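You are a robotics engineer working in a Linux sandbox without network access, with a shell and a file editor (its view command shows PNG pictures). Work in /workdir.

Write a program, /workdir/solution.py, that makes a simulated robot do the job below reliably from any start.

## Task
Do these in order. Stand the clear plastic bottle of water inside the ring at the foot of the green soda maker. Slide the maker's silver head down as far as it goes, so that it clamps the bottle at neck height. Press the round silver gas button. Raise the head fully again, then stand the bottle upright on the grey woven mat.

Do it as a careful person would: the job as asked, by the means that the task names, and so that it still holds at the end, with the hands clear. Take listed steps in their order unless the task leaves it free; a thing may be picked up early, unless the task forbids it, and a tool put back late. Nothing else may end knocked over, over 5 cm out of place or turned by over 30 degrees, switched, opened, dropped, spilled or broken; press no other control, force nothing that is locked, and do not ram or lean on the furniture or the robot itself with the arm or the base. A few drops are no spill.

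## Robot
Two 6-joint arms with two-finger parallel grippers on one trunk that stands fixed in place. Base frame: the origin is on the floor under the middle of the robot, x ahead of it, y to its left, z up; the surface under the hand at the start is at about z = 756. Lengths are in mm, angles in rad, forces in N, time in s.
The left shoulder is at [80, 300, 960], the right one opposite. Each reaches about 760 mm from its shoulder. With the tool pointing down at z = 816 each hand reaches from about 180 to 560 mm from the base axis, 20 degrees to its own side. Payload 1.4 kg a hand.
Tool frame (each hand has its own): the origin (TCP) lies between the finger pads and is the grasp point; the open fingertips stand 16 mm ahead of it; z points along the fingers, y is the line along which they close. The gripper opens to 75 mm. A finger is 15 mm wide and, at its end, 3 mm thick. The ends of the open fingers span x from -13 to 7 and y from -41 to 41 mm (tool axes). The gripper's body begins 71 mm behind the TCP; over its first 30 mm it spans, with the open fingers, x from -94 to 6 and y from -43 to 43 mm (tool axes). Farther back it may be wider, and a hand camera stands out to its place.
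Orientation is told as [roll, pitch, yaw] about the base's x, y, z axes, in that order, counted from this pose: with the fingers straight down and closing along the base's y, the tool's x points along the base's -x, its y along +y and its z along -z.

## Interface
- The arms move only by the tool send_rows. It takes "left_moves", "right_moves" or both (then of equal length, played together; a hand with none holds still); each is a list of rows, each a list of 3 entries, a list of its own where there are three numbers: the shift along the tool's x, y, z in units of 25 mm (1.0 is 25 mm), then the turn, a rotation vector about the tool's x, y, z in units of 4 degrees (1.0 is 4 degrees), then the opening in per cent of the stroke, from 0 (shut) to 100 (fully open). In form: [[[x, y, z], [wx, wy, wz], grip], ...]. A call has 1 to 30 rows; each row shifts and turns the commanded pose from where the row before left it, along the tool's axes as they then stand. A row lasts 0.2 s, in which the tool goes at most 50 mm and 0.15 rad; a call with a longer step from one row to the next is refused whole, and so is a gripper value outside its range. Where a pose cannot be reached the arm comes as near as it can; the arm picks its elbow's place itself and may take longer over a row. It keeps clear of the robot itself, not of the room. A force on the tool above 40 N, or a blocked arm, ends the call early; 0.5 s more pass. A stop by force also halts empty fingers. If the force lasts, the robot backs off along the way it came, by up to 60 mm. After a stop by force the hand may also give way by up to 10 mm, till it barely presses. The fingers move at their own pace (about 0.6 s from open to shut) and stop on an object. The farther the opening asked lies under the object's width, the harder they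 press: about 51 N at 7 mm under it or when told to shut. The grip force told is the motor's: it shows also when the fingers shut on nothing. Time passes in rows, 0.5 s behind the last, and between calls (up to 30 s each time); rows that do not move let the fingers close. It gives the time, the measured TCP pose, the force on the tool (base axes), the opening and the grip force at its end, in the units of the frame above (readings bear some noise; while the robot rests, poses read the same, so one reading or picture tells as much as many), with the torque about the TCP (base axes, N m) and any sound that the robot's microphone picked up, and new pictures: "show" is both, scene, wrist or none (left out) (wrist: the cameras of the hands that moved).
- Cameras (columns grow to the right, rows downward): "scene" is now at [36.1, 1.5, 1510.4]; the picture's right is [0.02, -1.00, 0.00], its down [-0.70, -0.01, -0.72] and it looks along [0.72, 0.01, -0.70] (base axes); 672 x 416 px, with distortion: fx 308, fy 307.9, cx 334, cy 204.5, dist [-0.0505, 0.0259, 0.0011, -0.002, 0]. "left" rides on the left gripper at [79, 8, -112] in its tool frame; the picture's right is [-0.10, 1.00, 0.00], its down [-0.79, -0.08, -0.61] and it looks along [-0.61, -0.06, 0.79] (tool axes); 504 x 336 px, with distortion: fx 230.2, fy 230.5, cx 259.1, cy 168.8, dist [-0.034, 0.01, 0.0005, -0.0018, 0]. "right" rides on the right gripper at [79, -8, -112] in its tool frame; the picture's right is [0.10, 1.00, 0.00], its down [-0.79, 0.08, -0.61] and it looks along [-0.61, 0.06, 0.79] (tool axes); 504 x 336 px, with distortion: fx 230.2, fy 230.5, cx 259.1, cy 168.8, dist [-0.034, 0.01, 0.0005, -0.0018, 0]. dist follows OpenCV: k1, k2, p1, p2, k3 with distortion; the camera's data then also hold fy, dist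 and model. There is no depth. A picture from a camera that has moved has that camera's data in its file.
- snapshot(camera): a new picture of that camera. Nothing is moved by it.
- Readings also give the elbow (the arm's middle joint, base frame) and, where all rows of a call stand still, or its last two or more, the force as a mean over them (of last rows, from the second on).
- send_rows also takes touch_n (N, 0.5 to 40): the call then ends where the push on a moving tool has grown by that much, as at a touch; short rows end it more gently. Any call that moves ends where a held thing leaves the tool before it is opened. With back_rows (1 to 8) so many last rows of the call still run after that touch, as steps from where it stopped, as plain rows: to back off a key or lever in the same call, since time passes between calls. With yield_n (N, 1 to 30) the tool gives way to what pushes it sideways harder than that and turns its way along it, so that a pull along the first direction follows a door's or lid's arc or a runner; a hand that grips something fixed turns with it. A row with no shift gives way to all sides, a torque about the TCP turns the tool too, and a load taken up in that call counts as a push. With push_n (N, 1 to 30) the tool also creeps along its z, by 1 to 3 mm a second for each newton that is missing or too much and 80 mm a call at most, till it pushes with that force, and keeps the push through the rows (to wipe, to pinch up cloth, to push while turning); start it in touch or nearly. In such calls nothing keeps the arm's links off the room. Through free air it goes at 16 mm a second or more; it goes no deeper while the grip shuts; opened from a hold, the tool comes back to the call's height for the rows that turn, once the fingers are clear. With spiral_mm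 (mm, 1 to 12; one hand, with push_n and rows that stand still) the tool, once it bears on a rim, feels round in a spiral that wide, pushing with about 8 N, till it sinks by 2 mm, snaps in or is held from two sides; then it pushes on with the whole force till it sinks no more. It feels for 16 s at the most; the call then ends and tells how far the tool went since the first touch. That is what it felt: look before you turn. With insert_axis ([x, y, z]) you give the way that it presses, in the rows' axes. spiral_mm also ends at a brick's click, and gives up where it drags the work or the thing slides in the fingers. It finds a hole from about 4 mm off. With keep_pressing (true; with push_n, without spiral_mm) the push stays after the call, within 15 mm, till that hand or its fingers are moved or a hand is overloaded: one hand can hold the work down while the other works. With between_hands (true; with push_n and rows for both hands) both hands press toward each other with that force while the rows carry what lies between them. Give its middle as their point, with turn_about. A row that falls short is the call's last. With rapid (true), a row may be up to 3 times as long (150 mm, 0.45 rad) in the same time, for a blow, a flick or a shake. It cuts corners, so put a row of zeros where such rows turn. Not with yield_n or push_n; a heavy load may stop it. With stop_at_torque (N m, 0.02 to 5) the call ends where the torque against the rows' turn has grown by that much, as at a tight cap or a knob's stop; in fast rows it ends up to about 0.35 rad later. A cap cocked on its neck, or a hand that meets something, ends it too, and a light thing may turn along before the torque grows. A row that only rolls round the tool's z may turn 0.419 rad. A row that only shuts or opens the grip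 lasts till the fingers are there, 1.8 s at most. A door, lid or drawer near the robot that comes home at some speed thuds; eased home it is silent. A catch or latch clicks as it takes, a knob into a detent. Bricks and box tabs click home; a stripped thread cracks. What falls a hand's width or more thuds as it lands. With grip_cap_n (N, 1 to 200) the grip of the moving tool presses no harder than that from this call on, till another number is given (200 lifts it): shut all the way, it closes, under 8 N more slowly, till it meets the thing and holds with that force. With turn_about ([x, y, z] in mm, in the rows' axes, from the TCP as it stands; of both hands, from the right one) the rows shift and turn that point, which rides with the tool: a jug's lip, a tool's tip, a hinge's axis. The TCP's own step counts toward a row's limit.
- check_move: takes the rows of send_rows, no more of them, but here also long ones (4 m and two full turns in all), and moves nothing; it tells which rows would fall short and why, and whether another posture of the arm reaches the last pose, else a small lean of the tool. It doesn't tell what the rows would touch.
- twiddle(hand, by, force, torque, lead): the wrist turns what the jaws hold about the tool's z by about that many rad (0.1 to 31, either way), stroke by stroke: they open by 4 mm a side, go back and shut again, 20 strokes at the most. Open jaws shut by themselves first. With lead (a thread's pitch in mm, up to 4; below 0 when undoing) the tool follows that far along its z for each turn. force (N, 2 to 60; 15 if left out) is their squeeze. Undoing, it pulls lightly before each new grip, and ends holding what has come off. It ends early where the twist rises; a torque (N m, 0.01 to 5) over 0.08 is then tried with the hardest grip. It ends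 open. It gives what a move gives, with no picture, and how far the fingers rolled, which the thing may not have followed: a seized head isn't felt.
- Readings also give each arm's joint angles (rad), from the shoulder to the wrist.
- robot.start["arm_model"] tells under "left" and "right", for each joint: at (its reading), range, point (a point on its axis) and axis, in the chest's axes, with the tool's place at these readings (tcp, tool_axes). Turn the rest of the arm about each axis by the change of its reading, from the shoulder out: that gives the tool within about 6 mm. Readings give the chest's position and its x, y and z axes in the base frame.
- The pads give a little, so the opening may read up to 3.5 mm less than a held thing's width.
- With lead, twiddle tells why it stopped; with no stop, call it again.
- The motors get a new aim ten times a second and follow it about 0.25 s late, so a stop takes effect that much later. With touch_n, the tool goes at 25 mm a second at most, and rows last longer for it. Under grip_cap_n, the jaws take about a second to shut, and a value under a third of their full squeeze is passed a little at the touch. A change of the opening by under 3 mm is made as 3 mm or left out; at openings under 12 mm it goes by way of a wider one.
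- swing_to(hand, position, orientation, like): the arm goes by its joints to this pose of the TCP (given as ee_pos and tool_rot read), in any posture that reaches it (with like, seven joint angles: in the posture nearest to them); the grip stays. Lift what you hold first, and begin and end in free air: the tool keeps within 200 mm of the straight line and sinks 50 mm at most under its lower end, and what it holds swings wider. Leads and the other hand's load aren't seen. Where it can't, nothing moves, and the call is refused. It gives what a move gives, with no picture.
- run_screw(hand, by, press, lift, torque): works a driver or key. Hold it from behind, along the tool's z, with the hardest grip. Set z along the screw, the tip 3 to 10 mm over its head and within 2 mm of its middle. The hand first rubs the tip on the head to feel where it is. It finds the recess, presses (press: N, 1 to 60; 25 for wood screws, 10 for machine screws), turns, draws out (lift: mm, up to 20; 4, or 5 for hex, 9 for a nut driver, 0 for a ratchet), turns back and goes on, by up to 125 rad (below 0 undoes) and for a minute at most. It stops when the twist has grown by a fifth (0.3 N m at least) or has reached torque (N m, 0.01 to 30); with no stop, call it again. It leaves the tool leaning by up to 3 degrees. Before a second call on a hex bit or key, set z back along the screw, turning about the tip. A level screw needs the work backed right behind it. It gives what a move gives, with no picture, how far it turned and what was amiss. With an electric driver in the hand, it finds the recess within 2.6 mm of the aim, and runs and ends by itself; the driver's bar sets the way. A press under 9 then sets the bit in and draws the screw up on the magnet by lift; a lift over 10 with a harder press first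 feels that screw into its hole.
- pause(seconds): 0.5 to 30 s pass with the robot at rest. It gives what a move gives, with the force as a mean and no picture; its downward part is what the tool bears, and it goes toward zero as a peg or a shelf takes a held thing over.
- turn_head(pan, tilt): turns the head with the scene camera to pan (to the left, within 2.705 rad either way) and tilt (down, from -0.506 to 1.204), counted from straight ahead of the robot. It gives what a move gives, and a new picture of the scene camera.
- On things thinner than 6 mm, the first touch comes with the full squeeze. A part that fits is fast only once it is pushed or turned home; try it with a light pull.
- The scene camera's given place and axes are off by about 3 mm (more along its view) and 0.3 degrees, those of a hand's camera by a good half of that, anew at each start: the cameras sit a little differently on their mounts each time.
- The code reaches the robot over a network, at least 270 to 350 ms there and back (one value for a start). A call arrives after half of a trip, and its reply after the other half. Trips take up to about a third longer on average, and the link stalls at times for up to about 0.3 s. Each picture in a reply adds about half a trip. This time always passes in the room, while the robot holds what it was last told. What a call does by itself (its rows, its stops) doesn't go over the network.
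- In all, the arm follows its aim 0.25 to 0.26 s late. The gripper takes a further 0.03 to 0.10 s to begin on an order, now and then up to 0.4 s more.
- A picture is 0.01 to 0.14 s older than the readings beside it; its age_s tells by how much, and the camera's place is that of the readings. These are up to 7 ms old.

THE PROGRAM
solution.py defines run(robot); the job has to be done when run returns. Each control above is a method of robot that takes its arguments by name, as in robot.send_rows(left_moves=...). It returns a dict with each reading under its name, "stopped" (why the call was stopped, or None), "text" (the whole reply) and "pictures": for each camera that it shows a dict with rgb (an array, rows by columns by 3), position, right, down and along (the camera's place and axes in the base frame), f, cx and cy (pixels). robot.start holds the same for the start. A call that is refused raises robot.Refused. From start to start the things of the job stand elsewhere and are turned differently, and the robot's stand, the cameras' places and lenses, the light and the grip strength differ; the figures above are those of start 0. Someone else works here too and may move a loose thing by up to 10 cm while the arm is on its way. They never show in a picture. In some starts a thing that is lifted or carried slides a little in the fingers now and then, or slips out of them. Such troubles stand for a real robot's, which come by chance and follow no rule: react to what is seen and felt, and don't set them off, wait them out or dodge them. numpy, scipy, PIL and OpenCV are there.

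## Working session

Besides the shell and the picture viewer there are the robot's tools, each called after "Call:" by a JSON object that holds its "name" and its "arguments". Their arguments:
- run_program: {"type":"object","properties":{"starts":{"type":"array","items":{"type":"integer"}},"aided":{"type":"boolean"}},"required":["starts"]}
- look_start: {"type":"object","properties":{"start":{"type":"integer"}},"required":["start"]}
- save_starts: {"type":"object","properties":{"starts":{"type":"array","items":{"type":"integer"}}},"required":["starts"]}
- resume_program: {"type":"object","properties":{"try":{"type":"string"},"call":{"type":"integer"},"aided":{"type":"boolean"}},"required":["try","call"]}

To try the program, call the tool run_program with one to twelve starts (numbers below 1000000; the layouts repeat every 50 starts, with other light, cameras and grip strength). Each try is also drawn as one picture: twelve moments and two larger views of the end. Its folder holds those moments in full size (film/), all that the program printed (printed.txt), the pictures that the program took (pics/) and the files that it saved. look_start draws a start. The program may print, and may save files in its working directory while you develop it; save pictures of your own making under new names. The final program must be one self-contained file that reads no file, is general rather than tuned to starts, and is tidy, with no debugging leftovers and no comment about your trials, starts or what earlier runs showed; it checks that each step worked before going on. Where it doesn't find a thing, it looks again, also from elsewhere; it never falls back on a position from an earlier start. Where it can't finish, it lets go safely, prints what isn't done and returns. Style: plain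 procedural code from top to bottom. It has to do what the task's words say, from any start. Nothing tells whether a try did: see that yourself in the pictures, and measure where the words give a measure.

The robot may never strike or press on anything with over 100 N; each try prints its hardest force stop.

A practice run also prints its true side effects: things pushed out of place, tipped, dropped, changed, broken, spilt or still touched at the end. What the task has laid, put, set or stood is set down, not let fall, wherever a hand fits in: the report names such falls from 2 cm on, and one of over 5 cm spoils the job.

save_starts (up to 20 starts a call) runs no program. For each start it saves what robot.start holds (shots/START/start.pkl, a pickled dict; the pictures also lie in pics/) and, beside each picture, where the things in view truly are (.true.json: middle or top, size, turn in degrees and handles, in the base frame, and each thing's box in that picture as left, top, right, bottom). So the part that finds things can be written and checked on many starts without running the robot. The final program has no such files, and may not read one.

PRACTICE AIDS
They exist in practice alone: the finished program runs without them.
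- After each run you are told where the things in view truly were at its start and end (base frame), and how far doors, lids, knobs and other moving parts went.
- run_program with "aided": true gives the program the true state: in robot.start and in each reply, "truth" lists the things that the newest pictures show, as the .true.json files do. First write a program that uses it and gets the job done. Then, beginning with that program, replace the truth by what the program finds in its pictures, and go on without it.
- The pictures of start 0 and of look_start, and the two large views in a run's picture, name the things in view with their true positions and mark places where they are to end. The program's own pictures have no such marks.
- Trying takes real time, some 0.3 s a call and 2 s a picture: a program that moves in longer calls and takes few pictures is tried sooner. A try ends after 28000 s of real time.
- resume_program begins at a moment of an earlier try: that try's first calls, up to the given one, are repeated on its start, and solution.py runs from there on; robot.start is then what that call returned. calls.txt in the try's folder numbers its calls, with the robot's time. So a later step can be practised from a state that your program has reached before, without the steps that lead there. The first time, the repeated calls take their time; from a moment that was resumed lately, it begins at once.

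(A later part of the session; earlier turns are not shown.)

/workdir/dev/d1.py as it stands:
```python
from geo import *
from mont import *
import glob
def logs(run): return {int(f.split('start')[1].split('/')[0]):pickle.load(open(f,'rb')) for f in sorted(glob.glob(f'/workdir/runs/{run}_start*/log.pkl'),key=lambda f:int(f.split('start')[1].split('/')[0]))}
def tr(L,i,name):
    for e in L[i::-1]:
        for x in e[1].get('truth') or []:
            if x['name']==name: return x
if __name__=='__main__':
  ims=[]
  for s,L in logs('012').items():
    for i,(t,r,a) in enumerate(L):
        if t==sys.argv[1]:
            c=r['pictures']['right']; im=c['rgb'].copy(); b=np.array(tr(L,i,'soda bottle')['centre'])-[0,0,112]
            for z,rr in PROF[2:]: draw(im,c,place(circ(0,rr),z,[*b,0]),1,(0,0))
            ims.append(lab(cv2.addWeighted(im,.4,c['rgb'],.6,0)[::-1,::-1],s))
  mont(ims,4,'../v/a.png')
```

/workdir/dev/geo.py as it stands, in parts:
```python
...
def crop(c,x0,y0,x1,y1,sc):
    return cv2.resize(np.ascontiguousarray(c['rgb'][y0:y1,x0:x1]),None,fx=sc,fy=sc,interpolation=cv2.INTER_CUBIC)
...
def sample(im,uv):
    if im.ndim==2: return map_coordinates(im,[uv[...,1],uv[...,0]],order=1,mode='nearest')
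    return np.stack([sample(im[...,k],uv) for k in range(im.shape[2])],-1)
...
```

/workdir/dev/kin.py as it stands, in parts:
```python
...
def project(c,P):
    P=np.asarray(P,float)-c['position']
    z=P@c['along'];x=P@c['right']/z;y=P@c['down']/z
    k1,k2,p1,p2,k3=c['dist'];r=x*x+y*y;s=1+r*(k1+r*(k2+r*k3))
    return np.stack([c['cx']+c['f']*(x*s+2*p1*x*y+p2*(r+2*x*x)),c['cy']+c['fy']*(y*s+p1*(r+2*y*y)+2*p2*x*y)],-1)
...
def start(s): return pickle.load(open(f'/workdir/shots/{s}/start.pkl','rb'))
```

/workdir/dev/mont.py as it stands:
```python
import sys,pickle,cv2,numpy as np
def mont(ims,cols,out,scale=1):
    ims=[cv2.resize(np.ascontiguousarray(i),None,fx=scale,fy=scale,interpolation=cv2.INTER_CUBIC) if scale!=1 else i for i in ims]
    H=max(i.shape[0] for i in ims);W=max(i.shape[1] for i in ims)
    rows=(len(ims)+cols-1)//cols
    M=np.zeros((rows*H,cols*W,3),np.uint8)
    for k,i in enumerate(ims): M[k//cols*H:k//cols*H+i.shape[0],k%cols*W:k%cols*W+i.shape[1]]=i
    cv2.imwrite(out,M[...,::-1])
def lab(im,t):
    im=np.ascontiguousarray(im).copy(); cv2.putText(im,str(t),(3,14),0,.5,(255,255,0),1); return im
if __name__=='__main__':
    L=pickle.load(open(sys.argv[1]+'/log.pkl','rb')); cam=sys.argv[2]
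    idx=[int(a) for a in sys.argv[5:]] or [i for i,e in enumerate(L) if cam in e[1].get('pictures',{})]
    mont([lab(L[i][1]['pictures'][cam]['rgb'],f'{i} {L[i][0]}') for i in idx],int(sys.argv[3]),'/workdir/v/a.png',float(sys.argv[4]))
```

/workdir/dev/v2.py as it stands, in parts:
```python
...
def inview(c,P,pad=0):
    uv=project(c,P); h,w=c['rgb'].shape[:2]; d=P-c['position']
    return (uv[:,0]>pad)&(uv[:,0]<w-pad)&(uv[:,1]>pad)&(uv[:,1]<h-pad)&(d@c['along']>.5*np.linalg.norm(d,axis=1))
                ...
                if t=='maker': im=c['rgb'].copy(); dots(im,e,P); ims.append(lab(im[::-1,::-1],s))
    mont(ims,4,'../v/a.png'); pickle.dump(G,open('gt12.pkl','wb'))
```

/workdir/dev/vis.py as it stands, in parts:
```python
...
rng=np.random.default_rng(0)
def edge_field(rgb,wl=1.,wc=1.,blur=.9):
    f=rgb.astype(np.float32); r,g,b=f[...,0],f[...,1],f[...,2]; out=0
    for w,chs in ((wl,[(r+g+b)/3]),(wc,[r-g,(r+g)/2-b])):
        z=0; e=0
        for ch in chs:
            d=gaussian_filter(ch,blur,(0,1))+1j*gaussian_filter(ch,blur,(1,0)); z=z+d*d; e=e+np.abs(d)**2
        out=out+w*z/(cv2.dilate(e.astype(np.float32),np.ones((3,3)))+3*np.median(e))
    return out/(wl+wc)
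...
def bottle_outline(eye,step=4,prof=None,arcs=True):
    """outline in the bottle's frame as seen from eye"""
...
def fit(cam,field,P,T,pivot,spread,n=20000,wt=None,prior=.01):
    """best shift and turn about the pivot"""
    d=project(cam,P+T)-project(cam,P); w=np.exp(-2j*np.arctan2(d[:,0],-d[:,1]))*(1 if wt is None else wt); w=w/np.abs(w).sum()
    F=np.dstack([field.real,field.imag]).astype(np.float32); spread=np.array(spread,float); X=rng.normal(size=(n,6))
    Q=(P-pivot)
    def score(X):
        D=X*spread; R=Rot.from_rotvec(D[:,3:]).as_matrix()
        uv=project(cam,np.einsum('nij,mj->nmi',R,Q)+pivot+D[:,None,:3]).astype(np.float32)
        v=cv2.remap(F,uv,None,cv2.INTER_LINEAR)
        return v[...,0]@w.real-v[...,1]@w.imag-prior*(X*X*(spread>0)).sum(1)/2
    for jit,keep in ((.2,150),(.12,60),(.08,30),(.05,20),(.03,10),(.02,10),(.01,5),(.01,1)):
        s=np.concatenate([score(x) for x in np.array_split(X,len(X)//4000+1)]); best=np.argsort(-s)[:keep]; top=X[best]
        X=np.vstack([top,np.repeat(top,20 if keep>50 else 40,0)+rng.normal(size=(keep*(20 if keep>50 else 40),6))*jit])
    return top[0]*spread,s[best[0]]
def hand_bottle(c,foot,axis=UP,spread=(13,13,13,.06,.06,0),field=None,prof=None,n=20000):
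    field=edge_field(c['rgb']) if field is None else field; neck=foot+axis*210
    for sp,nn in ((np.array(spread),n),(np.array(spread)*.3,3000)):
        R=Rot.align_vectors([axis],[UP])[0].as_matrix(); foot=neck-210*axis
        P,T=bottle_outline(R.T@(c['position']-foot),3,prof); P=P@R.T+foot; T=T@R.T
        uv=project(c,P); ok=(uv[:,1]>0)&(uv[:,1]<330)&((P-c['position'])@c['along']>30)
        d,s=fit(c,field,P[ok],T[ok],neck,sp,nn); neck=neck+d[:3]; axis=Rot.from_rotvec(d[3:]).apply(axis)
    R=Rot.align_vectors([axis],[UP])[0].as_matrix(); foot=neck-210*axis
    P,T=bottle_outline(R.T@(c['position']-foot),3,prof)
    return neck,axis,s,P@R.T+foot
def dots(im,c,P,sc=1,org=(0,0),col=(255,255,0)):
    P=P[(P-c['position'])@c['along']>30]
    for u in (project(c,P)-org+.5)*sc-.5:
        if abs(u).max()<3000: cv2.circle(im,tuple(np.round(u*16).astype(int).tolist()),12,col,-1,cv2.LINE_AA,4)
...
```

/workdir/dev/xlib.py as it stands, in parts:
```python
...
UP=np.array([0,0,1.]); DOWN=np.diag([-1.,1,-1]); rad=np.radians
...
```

View /workdir/v/a.png

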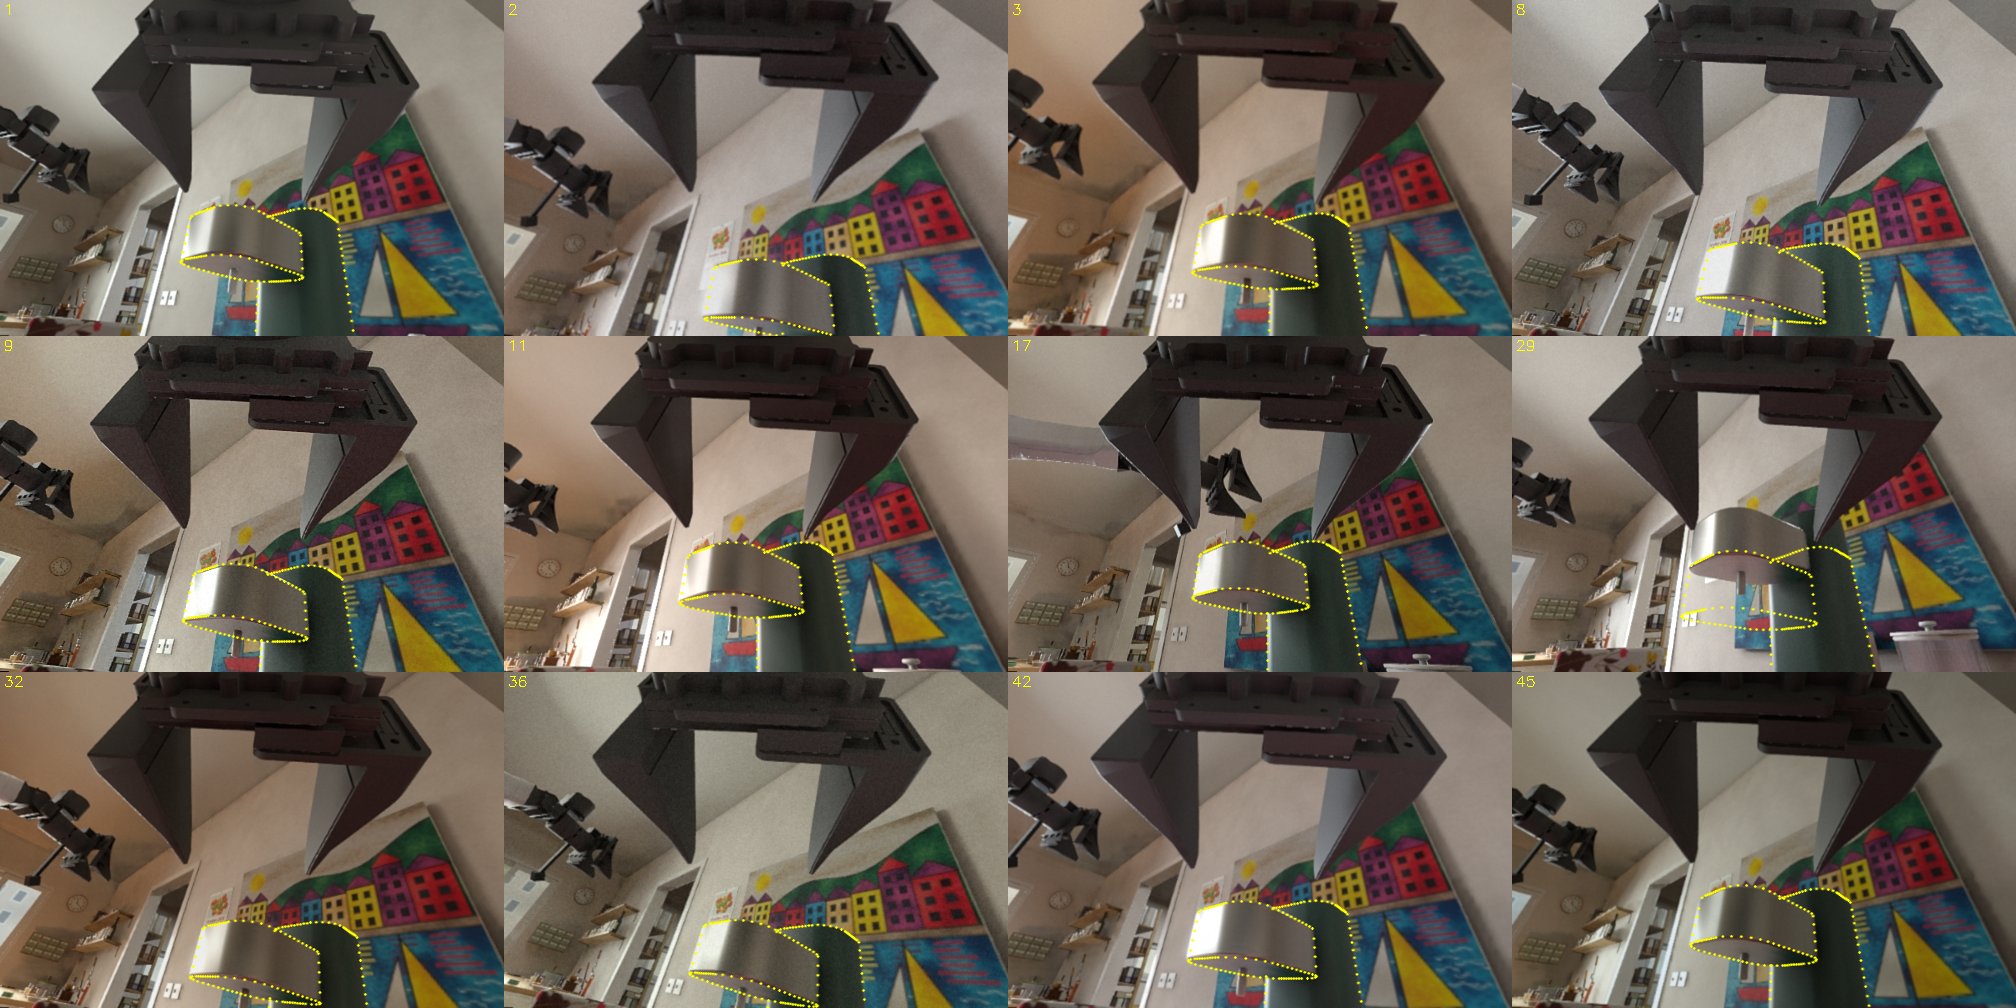

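```bash
cd /workdir/dev; cat > v3.py <<'E'
from v2 import *
G=pickle.load(open('gt12.pkl','rb'))
for s in sorted({k[0] for k in G}):
    if s==29: continue
    V=[G[s,t] for t in('stand','near','maker')]
    def res(x):
        o=[]
        for c,e,p,R,pt,Rt,m,b,sc in V:
            pp,RR=fk6('right',ik6('right',p,R)+x); o+=[(pp-pt)/3,np.degrees(Rot.from_matrix(RR@Rt.T).as_rotvec())]
        return np.r_[np.concatenate(o),x/.1]
    x=least_squares(res,np.zeros(6)).x; r=res(x)[:18].reshape(3,6)*[3,3,3,1,1,1]
    print(s,'rot',*[np.degrees(Rot.from_matrix(v[5]@v[3].T).as_rotvec()) for v in V],'| offs',np.degrees(x),'res',np.abs(r).max(0))
E
python v3.py; python -c "
import pickle;d=pickle.load(open('../shots/2/start.pkl','rb'));print(d['text'][:1500])"
```

```text
1 rot [ 0.4  1.7 -0.9] [-0.3  1.6 -0.9] [-1.5  2.9 -1.2] | offs [ 0.9  2.5 -1.   2.6 -1.9 -2.4] res [2.4 2.4 1.2 0.6 0.8 0.2]
2 rot [-0.2 -2.1 -0.3] [ 0.1 -2.6  0.5] [ 1.6 -1.7  0.2] | offs [-0.2 -5.8  4.  -1.3  0.6  1.2] res [2.5 3.2 4.9 0.5 0.5 0.7]
3 rot [ 1.7  2.6 -0.3] [ 1.4  2.5 -0.8] [-0.6  3.3 -1.5] | offs [ 0.4  1.5 -1.6  2.8 -1.2  0.6] res [1.6 2.8 0.6 0.5 0.5 0.7]
8 rot [-0.9 -3.2 -1.5] [-0.4 -3.1 -1.2] [-0.8 -2.1 -2.6] | offs [ 0.5 -2.9  2.6 -1.9 -1.8 -0.6] res [3.9 8.6 4.2 0.9 0.9 1.4]
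9 rot [ 1.4 -0.3 -1. ] [ 1.  -0.6 -1. ] [ 0.2 -0.4 -0.4] | offs [-1.3  0.6  1.4 -1.7  0.5  0.2] res [4.9 2.7 4.1 1.1 1.  0.4]
11 rot [ 3.4  3.8 -1.8] [ 2.3  4.6 -2.6] [ 1.   5.1 -3.3] | offs [ 0.8  2.3 -1.6  3.4 -3.3  1.3] res [3.  2.  2.8 0.8 0.8 0.8]
17 rot [-1.4  5.2  0.1] [-1.9  4.7  0.1] [-3.1  3.8  0.3] | offs [-1.8  2.5 -1.9  4.4  2.   0.2] res [3.  0.9 1.  0.2 0.2 0.1]
32 rot [-2.2 -4.2  0.7] [-1.6 -4.2  0.5] [-1.2 -2.9 -0.2] | offs [-0.7 -3.3  2.8 -1.8  1.5 -1.8] res [2.9 6.1 2.9 0.3 0.7 0.9]
36 rot [-4.6 -4.1 -0. ] [-4.2 -4.4 -0.1] [-2.9 -5.   0. ] | offs [-2.1 -3.3  3.2 -2.5  2.5 -3.3] res [3.1 8.4 6.2 0.4 1.  0.4]
42 rot [ 1.6 -0.6 -2.2] [ 0.4 -0.5 -2.4] [-0.5  1.2 -4. ] | offs [ 1.9 -0.6  0.8 -0.3 -4.2  0.6] res [5.3 4.9 1.9 1.3 1.  1.6]
45 rot [ 3.   1.2 -0.2] [ 2.6  1.4 -0. ] [0.6 1.9 0. ] | offs [ 1.   3.3 -0.3 -0.9 -1.2  0.6] res [4.5 4.2 2.1 0.7 0.7 0.2]
time_s: 0.0
left_ee_pos: [397.6, 302.3, 884.7]
left_tool_rot: [0.005, -0.003, 0.0]
left_ft_force: [0.5, -0.5, -0.2]
left_torque: [0.01, -0.04, 0.03]
left_width: 75.0
left_grasp_force: 0.0
left_joint angles: [-0.003, 0.466, 0.0, 1.628, 1.044, 1.576, -0.003]
left_elbow: [199.1, 299.8, 1196.0]
right_ee_pos: [393.9, -299.2, 884.1]
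right_tool_rot: [-0.005, 0.014, 0.009]
right_ft_force: [-0.8, 0.3, 0.4]
right_torque: [0.0, 0.03, -0.01]
right_width: 75.0
right_grasp_force: 0.2
right_joint angles: [0.005, 0.468, 0.0, 1.632, 1.056, 1.576, -0.003]
right_elbow: [198.9, -299.0, 1196.0]
chest position: [0.1, -0.0, 959.9]
chest axes: [[1.0, 0.0, 0.0], [0.0, 1.0, 0.0], [0.0, 0.0, 1.0]]
head pan, tilt: [0.319, 0.843]
```

```bash
cd /workdir/dev; cat > v4.py <<'E'
from v2 import *
from scipy.optimize import minimize
G=pickle.load(open('gt12.pkl','rb'))
V=[(k,v) for k,v in G.items() if k[1]!='maker' and k[0]!=29]
def sc(c,F,foot,axis,prof):
    R=Rot.align_vectors([axis],[UP])[0].as_matrix(); P,T=bottle_outline(R.T@(c['position']-foot),1.5,prof); P=P@R.T+foot; T=T@R.T
    ok=inview(c,P); P,T=P[ok],T[ok]; uv=project(c,P); d=project(c,P+T)-uv
    return ((sample(F.real,uv)+1j*sample(F.imag,uv))*np.exp(-2j*np.arctan2(d[:,0],-d[:,1]))).real.mean()
for wl,wc in ((0,1),(1,1),(1,0)):
    Fs=[edge_field(v[0]['rgb'],wl,wc) for k,v in V]; x=np.array([153,200,21,21.])
    for it in range(4):
        prof=lambda x: np.array([(0,38),(3,40),(x[0],40),(x[1],x[2]),(225,x[3])])
        fits=[hand_bottle(v[1],v[7],spread=(3,3,3,.015,.015,0),field=F,prof=prof(x),n=4000) for (k,v),F in zip(V,Fs)]
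        r=minimize(lambda x:-np.mean([sc(v[1],F,f[0]-210*f[1],f[1],prof(x)) for (k,v),F,f in zip(V,Fs,fits)]),x,method='Nelder-Mead',options=dict(initial_simplex=np.vstack([x,x+np.diag([2,2,.6,.6])]),maxfev=70)); x=r.x
    d=np.array([v[3].T@(f[0]-v[7]-210*UP) for (k,v),f in zip(V,fits)])
    print(wl,wc,x,round(-r.fun,3),'vs joint fit: mean',d.mean(0),'sd',d.std(0))
E
time python v4.py
```

```text
0 1 [150.3 198.   22.4  21.5] 0.371 vs joint fit: mean [ 1.2  0.2 -2. ] sd [1.4 1.1 2.3]
1 1 [148.9 198.   22.5  21.3] 0.378 vs joint fit: mean [ 0.8  0.4 -1.8] sd [1.5 1.2 1.9]
1 0 [150.  200.   21.7  21.5] 0.42 vs joint fit: mean [ 0.3  0.6 -0.9] sd [1.8 1.4 2. ]
real	1m44.511s
user	1m38.481s
sys	0m4.871s
```

```bash
cd /workdir/dev; sed -i 's/^PROFILE=.*/PROFILE=np.array([(0,38),(3,40),(150,40),(199,22),(225,21.7)],float)/' vis.py; cat > v5.py <<'E'
from v2 import *
G=pickle.load(open('gt12.pkl','rb'))
for wl,wc,blur in ((1,1,.9),(.5,1,.9),(1,1,.7),(1,1,1.2)):
    E=[];S=[]
    for s in sorted({k[0] for k in G}-{29}):
        o=[]
        for t in('stand','near'):
            c,e,p,R,pt,Rt,m,b,sc=G[s,t]; F=edge_field(c['rgb'],wl,wc,blur)
            n,a,sc,_=hand_bottle(c,b,spread=(15,15,15,.07,.07,0),field=F,n=30000); o.append(np.r_[R.T@(n-b-210*UP),np.degrees(R.T@a)[1:]]); S.append(sc)
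            o[-1][:3]-=np.cross(-np.array([0,np.radians(o[-1][4]),-np.radians(o[-1][3])]),[0,0,50]) *0 
        E.append(o[1]-o[0])
    E=np.array(E); print(wl,wc,blur,'near-stand mean',E.mean(0),'sd',E.std(0),'max',np.abs(E).max(0),'score',np.round([min(S),np.mean(S)],2).tolist())
E
time python v5.py
```

```text
1 1 0.9 near-stand mean [ 1.1  0.2 -3.3  0.2 -0.6] sd [2.9 2.  5.  0.8 2.5] max [ 8.   5.  12.7  1.8  7.3] score [0.32, 0.4]
0.5 1 0.9 near-stand mean [ 1.4  0.2 -3.5 -0.5 -0.2] sd [3.8 2.  5.8 1.  1.1] max [10.2  4.7 13.5  2.6  1.8] score [0.29, 0.39]
1 1 0.7 near-stand mean [ 1.2  0.5 -3.3 -0.2  0.4] sd [2.1 1.4 4.4 0.9 1.7] max [ 5.6  2.9 12.   2.   3.2] score [0.29, 0.37]
1 1 1.2 near-stand mean [ 0.8  0.2 -2.3 -0.2 -0.4] sd [3.6 1.9 5.2 1.3 1.4] max [ 9.9  4.6 12.8  2.4  3. ] score [0.33, 0.42]
real	0m47.652s
user	0m41.386s
sys	0m7.944s
```

```bash
cd /workdir/dev; python - <<'E'
s=open('vis.py').read()
a=s.index("    for jit,keep in"); b=s.index("def hand_bottle")
s=s[:a]+'''    s=np.concatenate([score(x) for x in np.array_split(X,len(X)//4000+1)])
    X=X[np.argsort(-s)[:POP]]; s=np.sort(s)[::-1][:POP]
    for k in range(GEN):
        a,b=rng.integers(POP,size=(2,POP))
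        if k<GEN//2: Y=X+rng.normal(size=X.shape)*.1*rng.random((POP,1))+(X[a]-X[b])*.1*rng.random((POP,1))
        else: Y=X+(X[np.argsort(-s)[rng.integers(POP//10,size=POP)]]-X)*rng.random((POP,1))**.3+(X[a]-X[b])*.6*rng.random((POP,1))
        t=score(Y); up=t>s; X[up]=Y[up]; s[up]=t[up]
    return X[s.argmax()]*spread,s.max()
POP,GEN=300,60
'''+s[b:]
open('vis.py','w').write(s)
E
cat > v5.py <<'E'
from v2 import *
G=pickle.load(open('gt12.pkl','rb'))
for wl,wc,blur in ((1,1,.9),(.5,1,.9),(1,1,.7)):
    E=[];S=[];N=[]
    for s in sorted({k[0] for k in G}-{29}):
        o=[]
        for t in('stand','near','near'):
            c,e,p,R,pt,Rt,m,b,sc=G[s,t]; F=edge_field(c['rgb'],wl,wc,blur)
            n,a,sc,_=hand_bottle(c,b,spread=(15,15,15,.07,.07,0),field=F,n=20000); o.append(np.r_[R.T@(n-b-210*UP),np.degrees(R.T@a)[1:]]); S.append(sc)
        E.append(o[1]-o[0]); N.append(o[2]-o[1])
    E=np.array(E); print(wl,wc,blur,'near-stand mean',E.mean(0),'sd',E.std(0),'max',np.abs(E).max(0),'rerun',np.abs(N).max(0),'score',np.round([min(S),np.mean(S)],2).tolist())
    print(E[:,2])
E
time python v5.py
```

```text
1 1 0.9 near-stand mean [ 0.6  0.2 -2.6  0.1 -0.2] sd [2.9 1.8 5.2 0.9 2. ] max [ 6.1  4.2 10.6  1.8  4.2] rerun [5.6 0.7 4.3 1.6 4.4] score [0.32, 0.4]
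[  2.   -9.1  -3.7   4.8  -1.7 -10.6   3.7  -5.9   0.7   0.5  -8.8]
0.5 1 0.9 near-stand mean [ 1.3  0.2 -3.4 -0.2 -0.6] sd [3.3 2.  5.6 0.8 1.9] max [ 7.3  4.8 11.4  1.8  5.4] rerun [0.9 0.2 1.6 1.  2.3] score [0.29, 0.4]
[  1.9  -8.4  -3.8   4.9  -1.8 -11.4   1.8 -11.4   0.7  -0.3  -9.3]
1 1 0.7 near-stand mean [ 0.1  0.6 -2.1  0.   0.2] sd [2.2 1.3 4.9 0.9 1.4] max [ 4.5  3.  10.8  1.8  3.4] rerun [0.7 0.1 0.5 1.2 2.1] score [0.3, 0.38]
[  1.6  -9.9   2.7  -0.9  -1.8   0.8   2.4 -10.8   0.7   0.9  -8.9]
real	1m0.158s
user	0m55.971s
sys	0m5.023s
```

```bash
cd /workdir/dev; cat > v6.py <<'E'
from v2 import *
G=pickle.load(open('gt12.pkl','rb')); ims=[]
for t in('stand','near'):
    for s in (2,32,45):
        c,e,p,R,pt,Rt,m,b,sc=G[s,t]; F=edge_field(c['rgb'],1,1,.8)
        n,a,sc,P=hand_bottle(c,b,spread=(15,15,15,.07,.07,0),field=F,n=20000)
        im=crop(c,160,0,380,220,3); dots(im,c,P[::2],3,(160,0)); ims.append(lab(im[::-1,::-1],f'{s} {t} {sc:.2f} {R.T@(n-b-210*UP)} joint {R.T@(p-pt)}'))
mont(ims,3,'../v/a.png')
E
python v6.py
```

```text
(no output)
```

View /workdir/v/a.png

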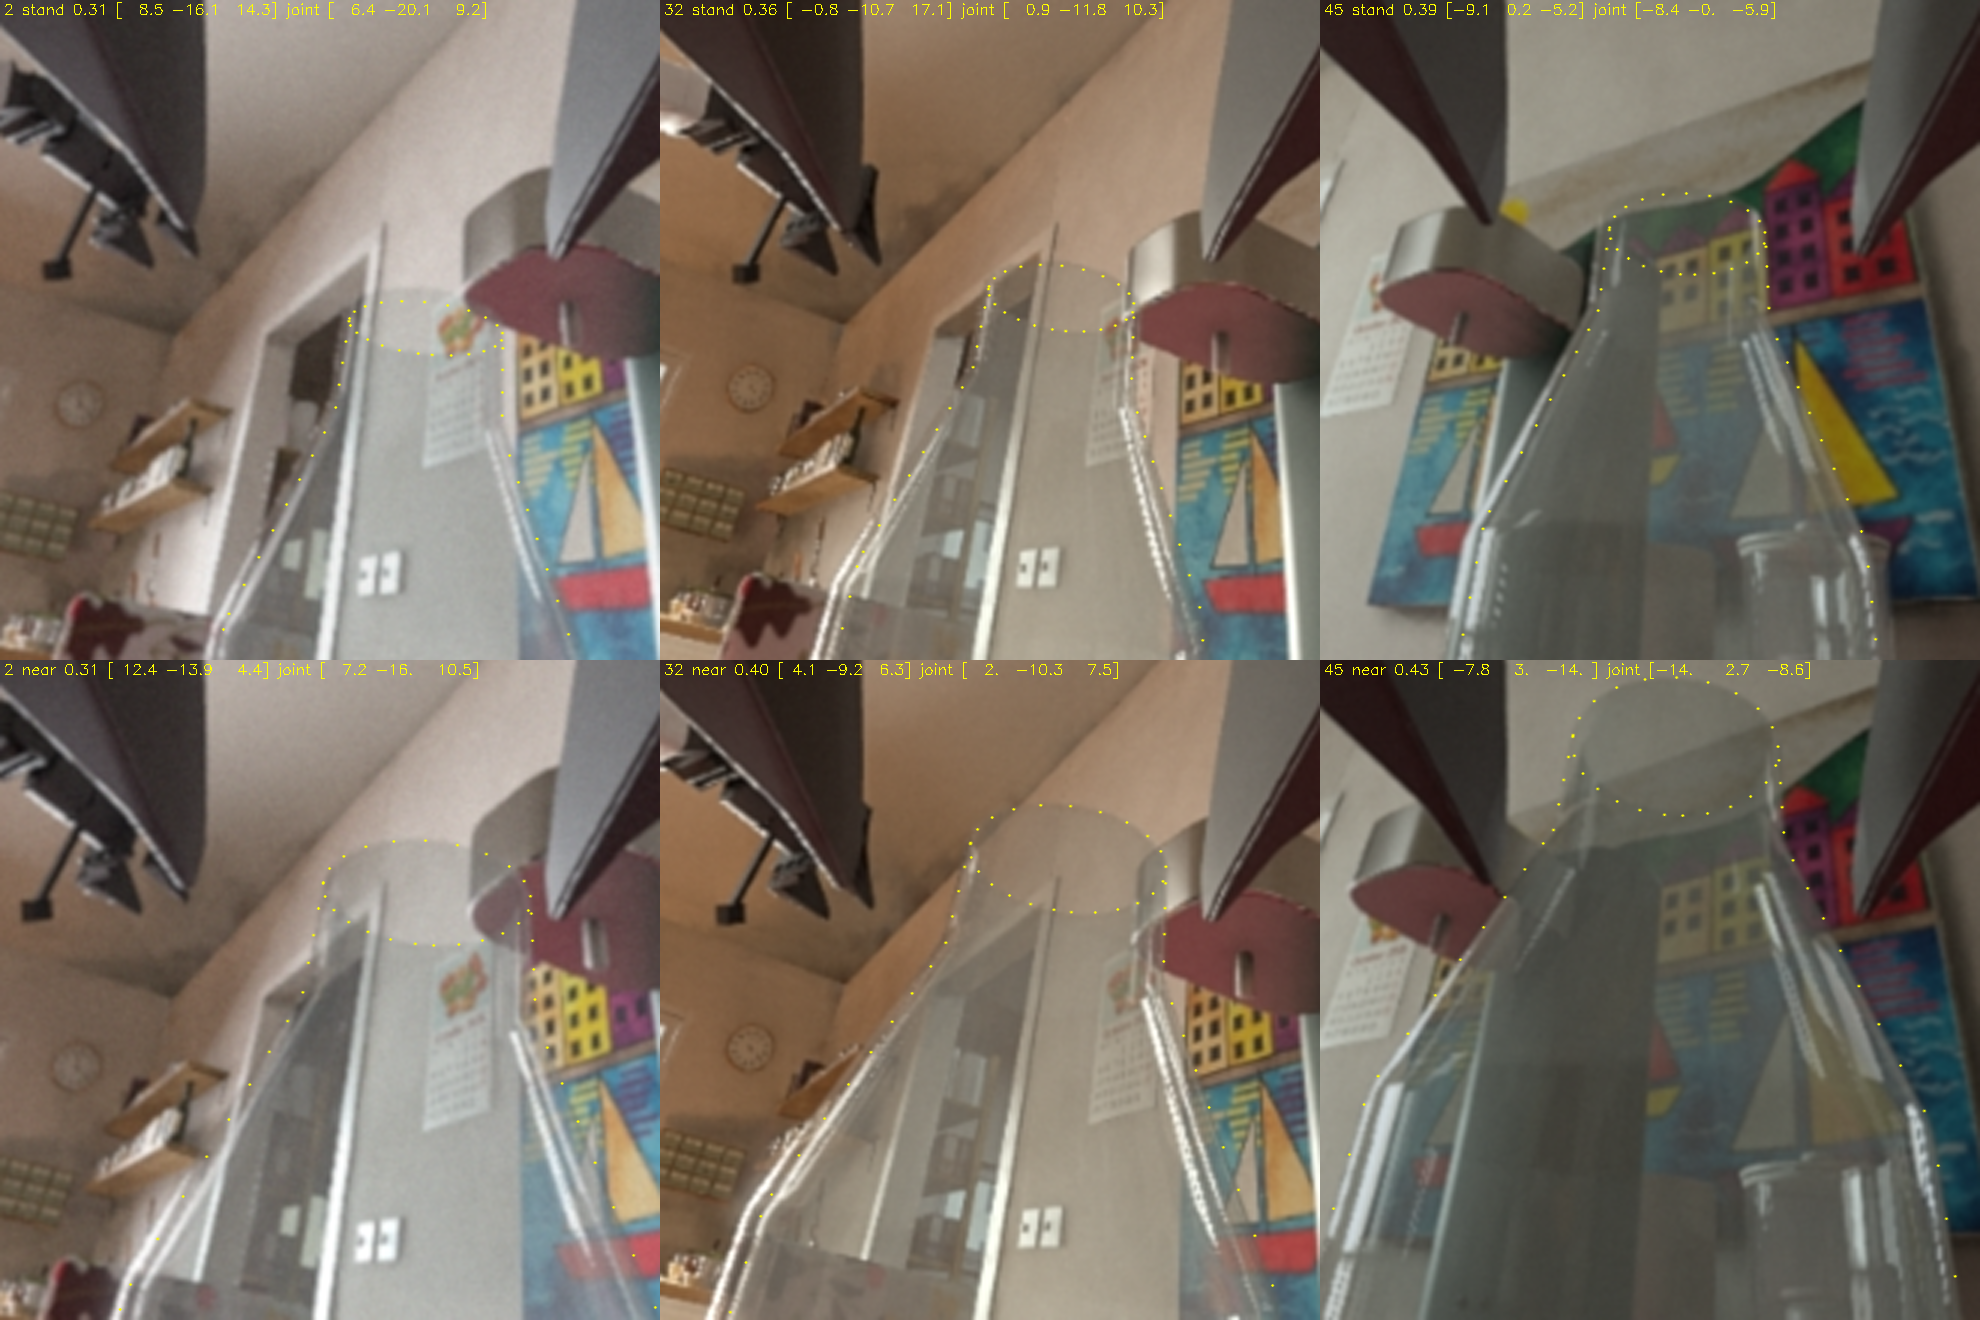

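```bash
cd /workdir/dev; cat > v5.py <<'E'
from v2 import *
G=pickle.load(open('gt12.pkl','rb'))
def field(rgb,k,wl,wc,blur,eps=3):
    f=rgb.astype(np.float32); r,g,b=f[...,0],f[...,1],f[...,2]; out=0
    y=(r+g+b)/3
    if k: y=cv2.morphologyEx(gaussian_filter(y,.5),cv2.MORPH_OPEN,np.ones((1,k)))
    for w,chs in ((wl,[y]),(wc,[r-g,(r+g)/2-b])):
        z=0; e=0
        for ch in chs:
            d=gaussian_filter(ch,blur,(0,1))+1j*gaussian_filter(ch,blur,(1,0)); z=z+d*d; e=e+np.abs(d)**2
        out=out+w*z/(cv2.dilate(e.astype(np.float32),np.ones((3,3)))+eps*np.median(e))
    return out/(wl+wc)
for a in ((5,1,1,.8),(7,1,1,.8),(11,1,1,.8),(7,.4,1,.8),(7,1,1,.8,1),(0,0,1,.8,1)):
    E=[];S=[];N=[]
    for s in sorted({k[0] for k in G}-{29}):
        o=[]
        for t in('stand','near'):
            c,e,p,R,pt,Rt,m,b,sc=G[s,t]; F=field(c['rgb'],*a)
            n,ax,sc,_=hand_bottle(c,b,spread=(15,15,15,.07,.07,0),field=F,n=20000); o.append(np.r_[R.T@(n-b-210*UP),np.degrees(R.T@ax)[1:]]); S.append(sc)
        E.append(o[1]-o[0]); N.append(o[1][2])
    E=np.array(E); print(a,'near-stand mean',E.mean(0),'sd',E.std(0),'max',np.abs(E).max(0),'score',np.round([min(S),np.mean(S)],2).tolist())
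    print(E[:,2],np.array(N))
E
time python v5.py
```

```text
(5, 1, 1, 0.8) near-stand mean [-0.1  0.4 -0.6  0.3 -0.4] sd [2.4 1.2 3.3 0.8 1.3] max [5.5 2.1 9.  1.8 3.4] score [0.25, 0.37]
[ 1.8 -9.  -3.8  4.  -0.7 -0.9  2.1 -1.3  1.   1.3 -0.7] [ -8.    5.9  -6.4   1.1   0.8 -10.8   6.7   5.5   7.9  -9.3 -14.7]
(7, 1, 1, 0.8) near-stand mean [-0.5  0.8 -0.4  0.3  0. ] sd [1.6 1.9 3.3 0.7 2.5] max [3.3 5.3 6.  1.6 5.7] score [0.25, 0.36]
[ 1.8 -6.  -3.9  4.1  2.6 -0.9  3.1 -1.4  1.   1.1 -5.3] [ -7.9   5.9  -6.5   1.2   0.7 -10.5   6.6   5.5   7.7  -9.5 -14.4]
(11, 1, 1, 0.8) near-stand mean [-0.5  0.4 -0.   0.2 -0. ] sd [2.2 1.3 3.  0.7 1.9] max [3.9 2.2 6.7 1.6 4.1] score [0.22, 0.34]
[ 1.8 -6.7 -3.7  4.5  3.  -1.   1.1 -1.2  1.   1.9 -1. ] [ -8.    7.8  -6.4   1.6   0.7 -10.6   6.    5.2   7.7  -9.4 -14.3]
(7, 0.4, 1, 0.8) near-stand mean [-0.   0.4 -0.8  0.2 -0.2] sd [2.2 1.3 3.4 0.7 1.9] max [4.  2.2 6.3 1.7 4.4] score [0.25, 0.36]
[ 1.8 -6.3 -3.7  4.7 -1.  -1.   2.6 -2.8  1.1  1.4 -5.9] [ -7.8   7.1  -6.3   1.8   0.8 -10.7   6.6   4.4   7.8  -9.2 -14.8]
(7, 1, 1, 0.8, 1) near-stand mean [-0.3  0.5 -0.4  0.3 -0.4] sd [2.7 1.2 3.9 0.7 2.1] max [5.3 2.2 8.5 1.6 5.8] score [0.26, 0.38]
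[ 1.7 -8.5 -4.   4.1  2.5 -1.   3.  -1.4  1.1  3.7 -5.3] [ -8.    6.   -6.5   1.1   0.7 -10.5   6.6   5.5   7.7  -7.  -14.2]
(0, 0, 1, 0.8, 1) near-stand mean [ 0.8  0.3 -3.4  0.1 -0.6] sd [3.9 2.2 6.3 0.9 2.6] max [ 7.6  5.3 12.2  2.1  4.9] score [0.29, 0.41]
[  2.1  -9.7   5.    3.7   3.4 -12.1  -0.9 -12.2  -4.4  -2.4  -9.4] [ -7.8   6.9  -6.4   7.5   5.4 -10.8   6.5   4.3  10.2  -9.4 -15. ]
real	1m16.971s
user	1m12.979s
sys	0m4.809s
```

```bash
cd /workdir/dev; python - <<'E'
from d1 import *
D=logs('012'); ims=[]
for s,i in ((2,7),(17,7),(17,8),(36,8),(29,10),(45,15)):
    L=D[s]; ims.append(lab(L[i][1]['pictures']['scene']['rgb'],f'{s} {L[i][0]}'))
mont(ims,3,'../v/a.png')
E
```

```text
(no output)
```

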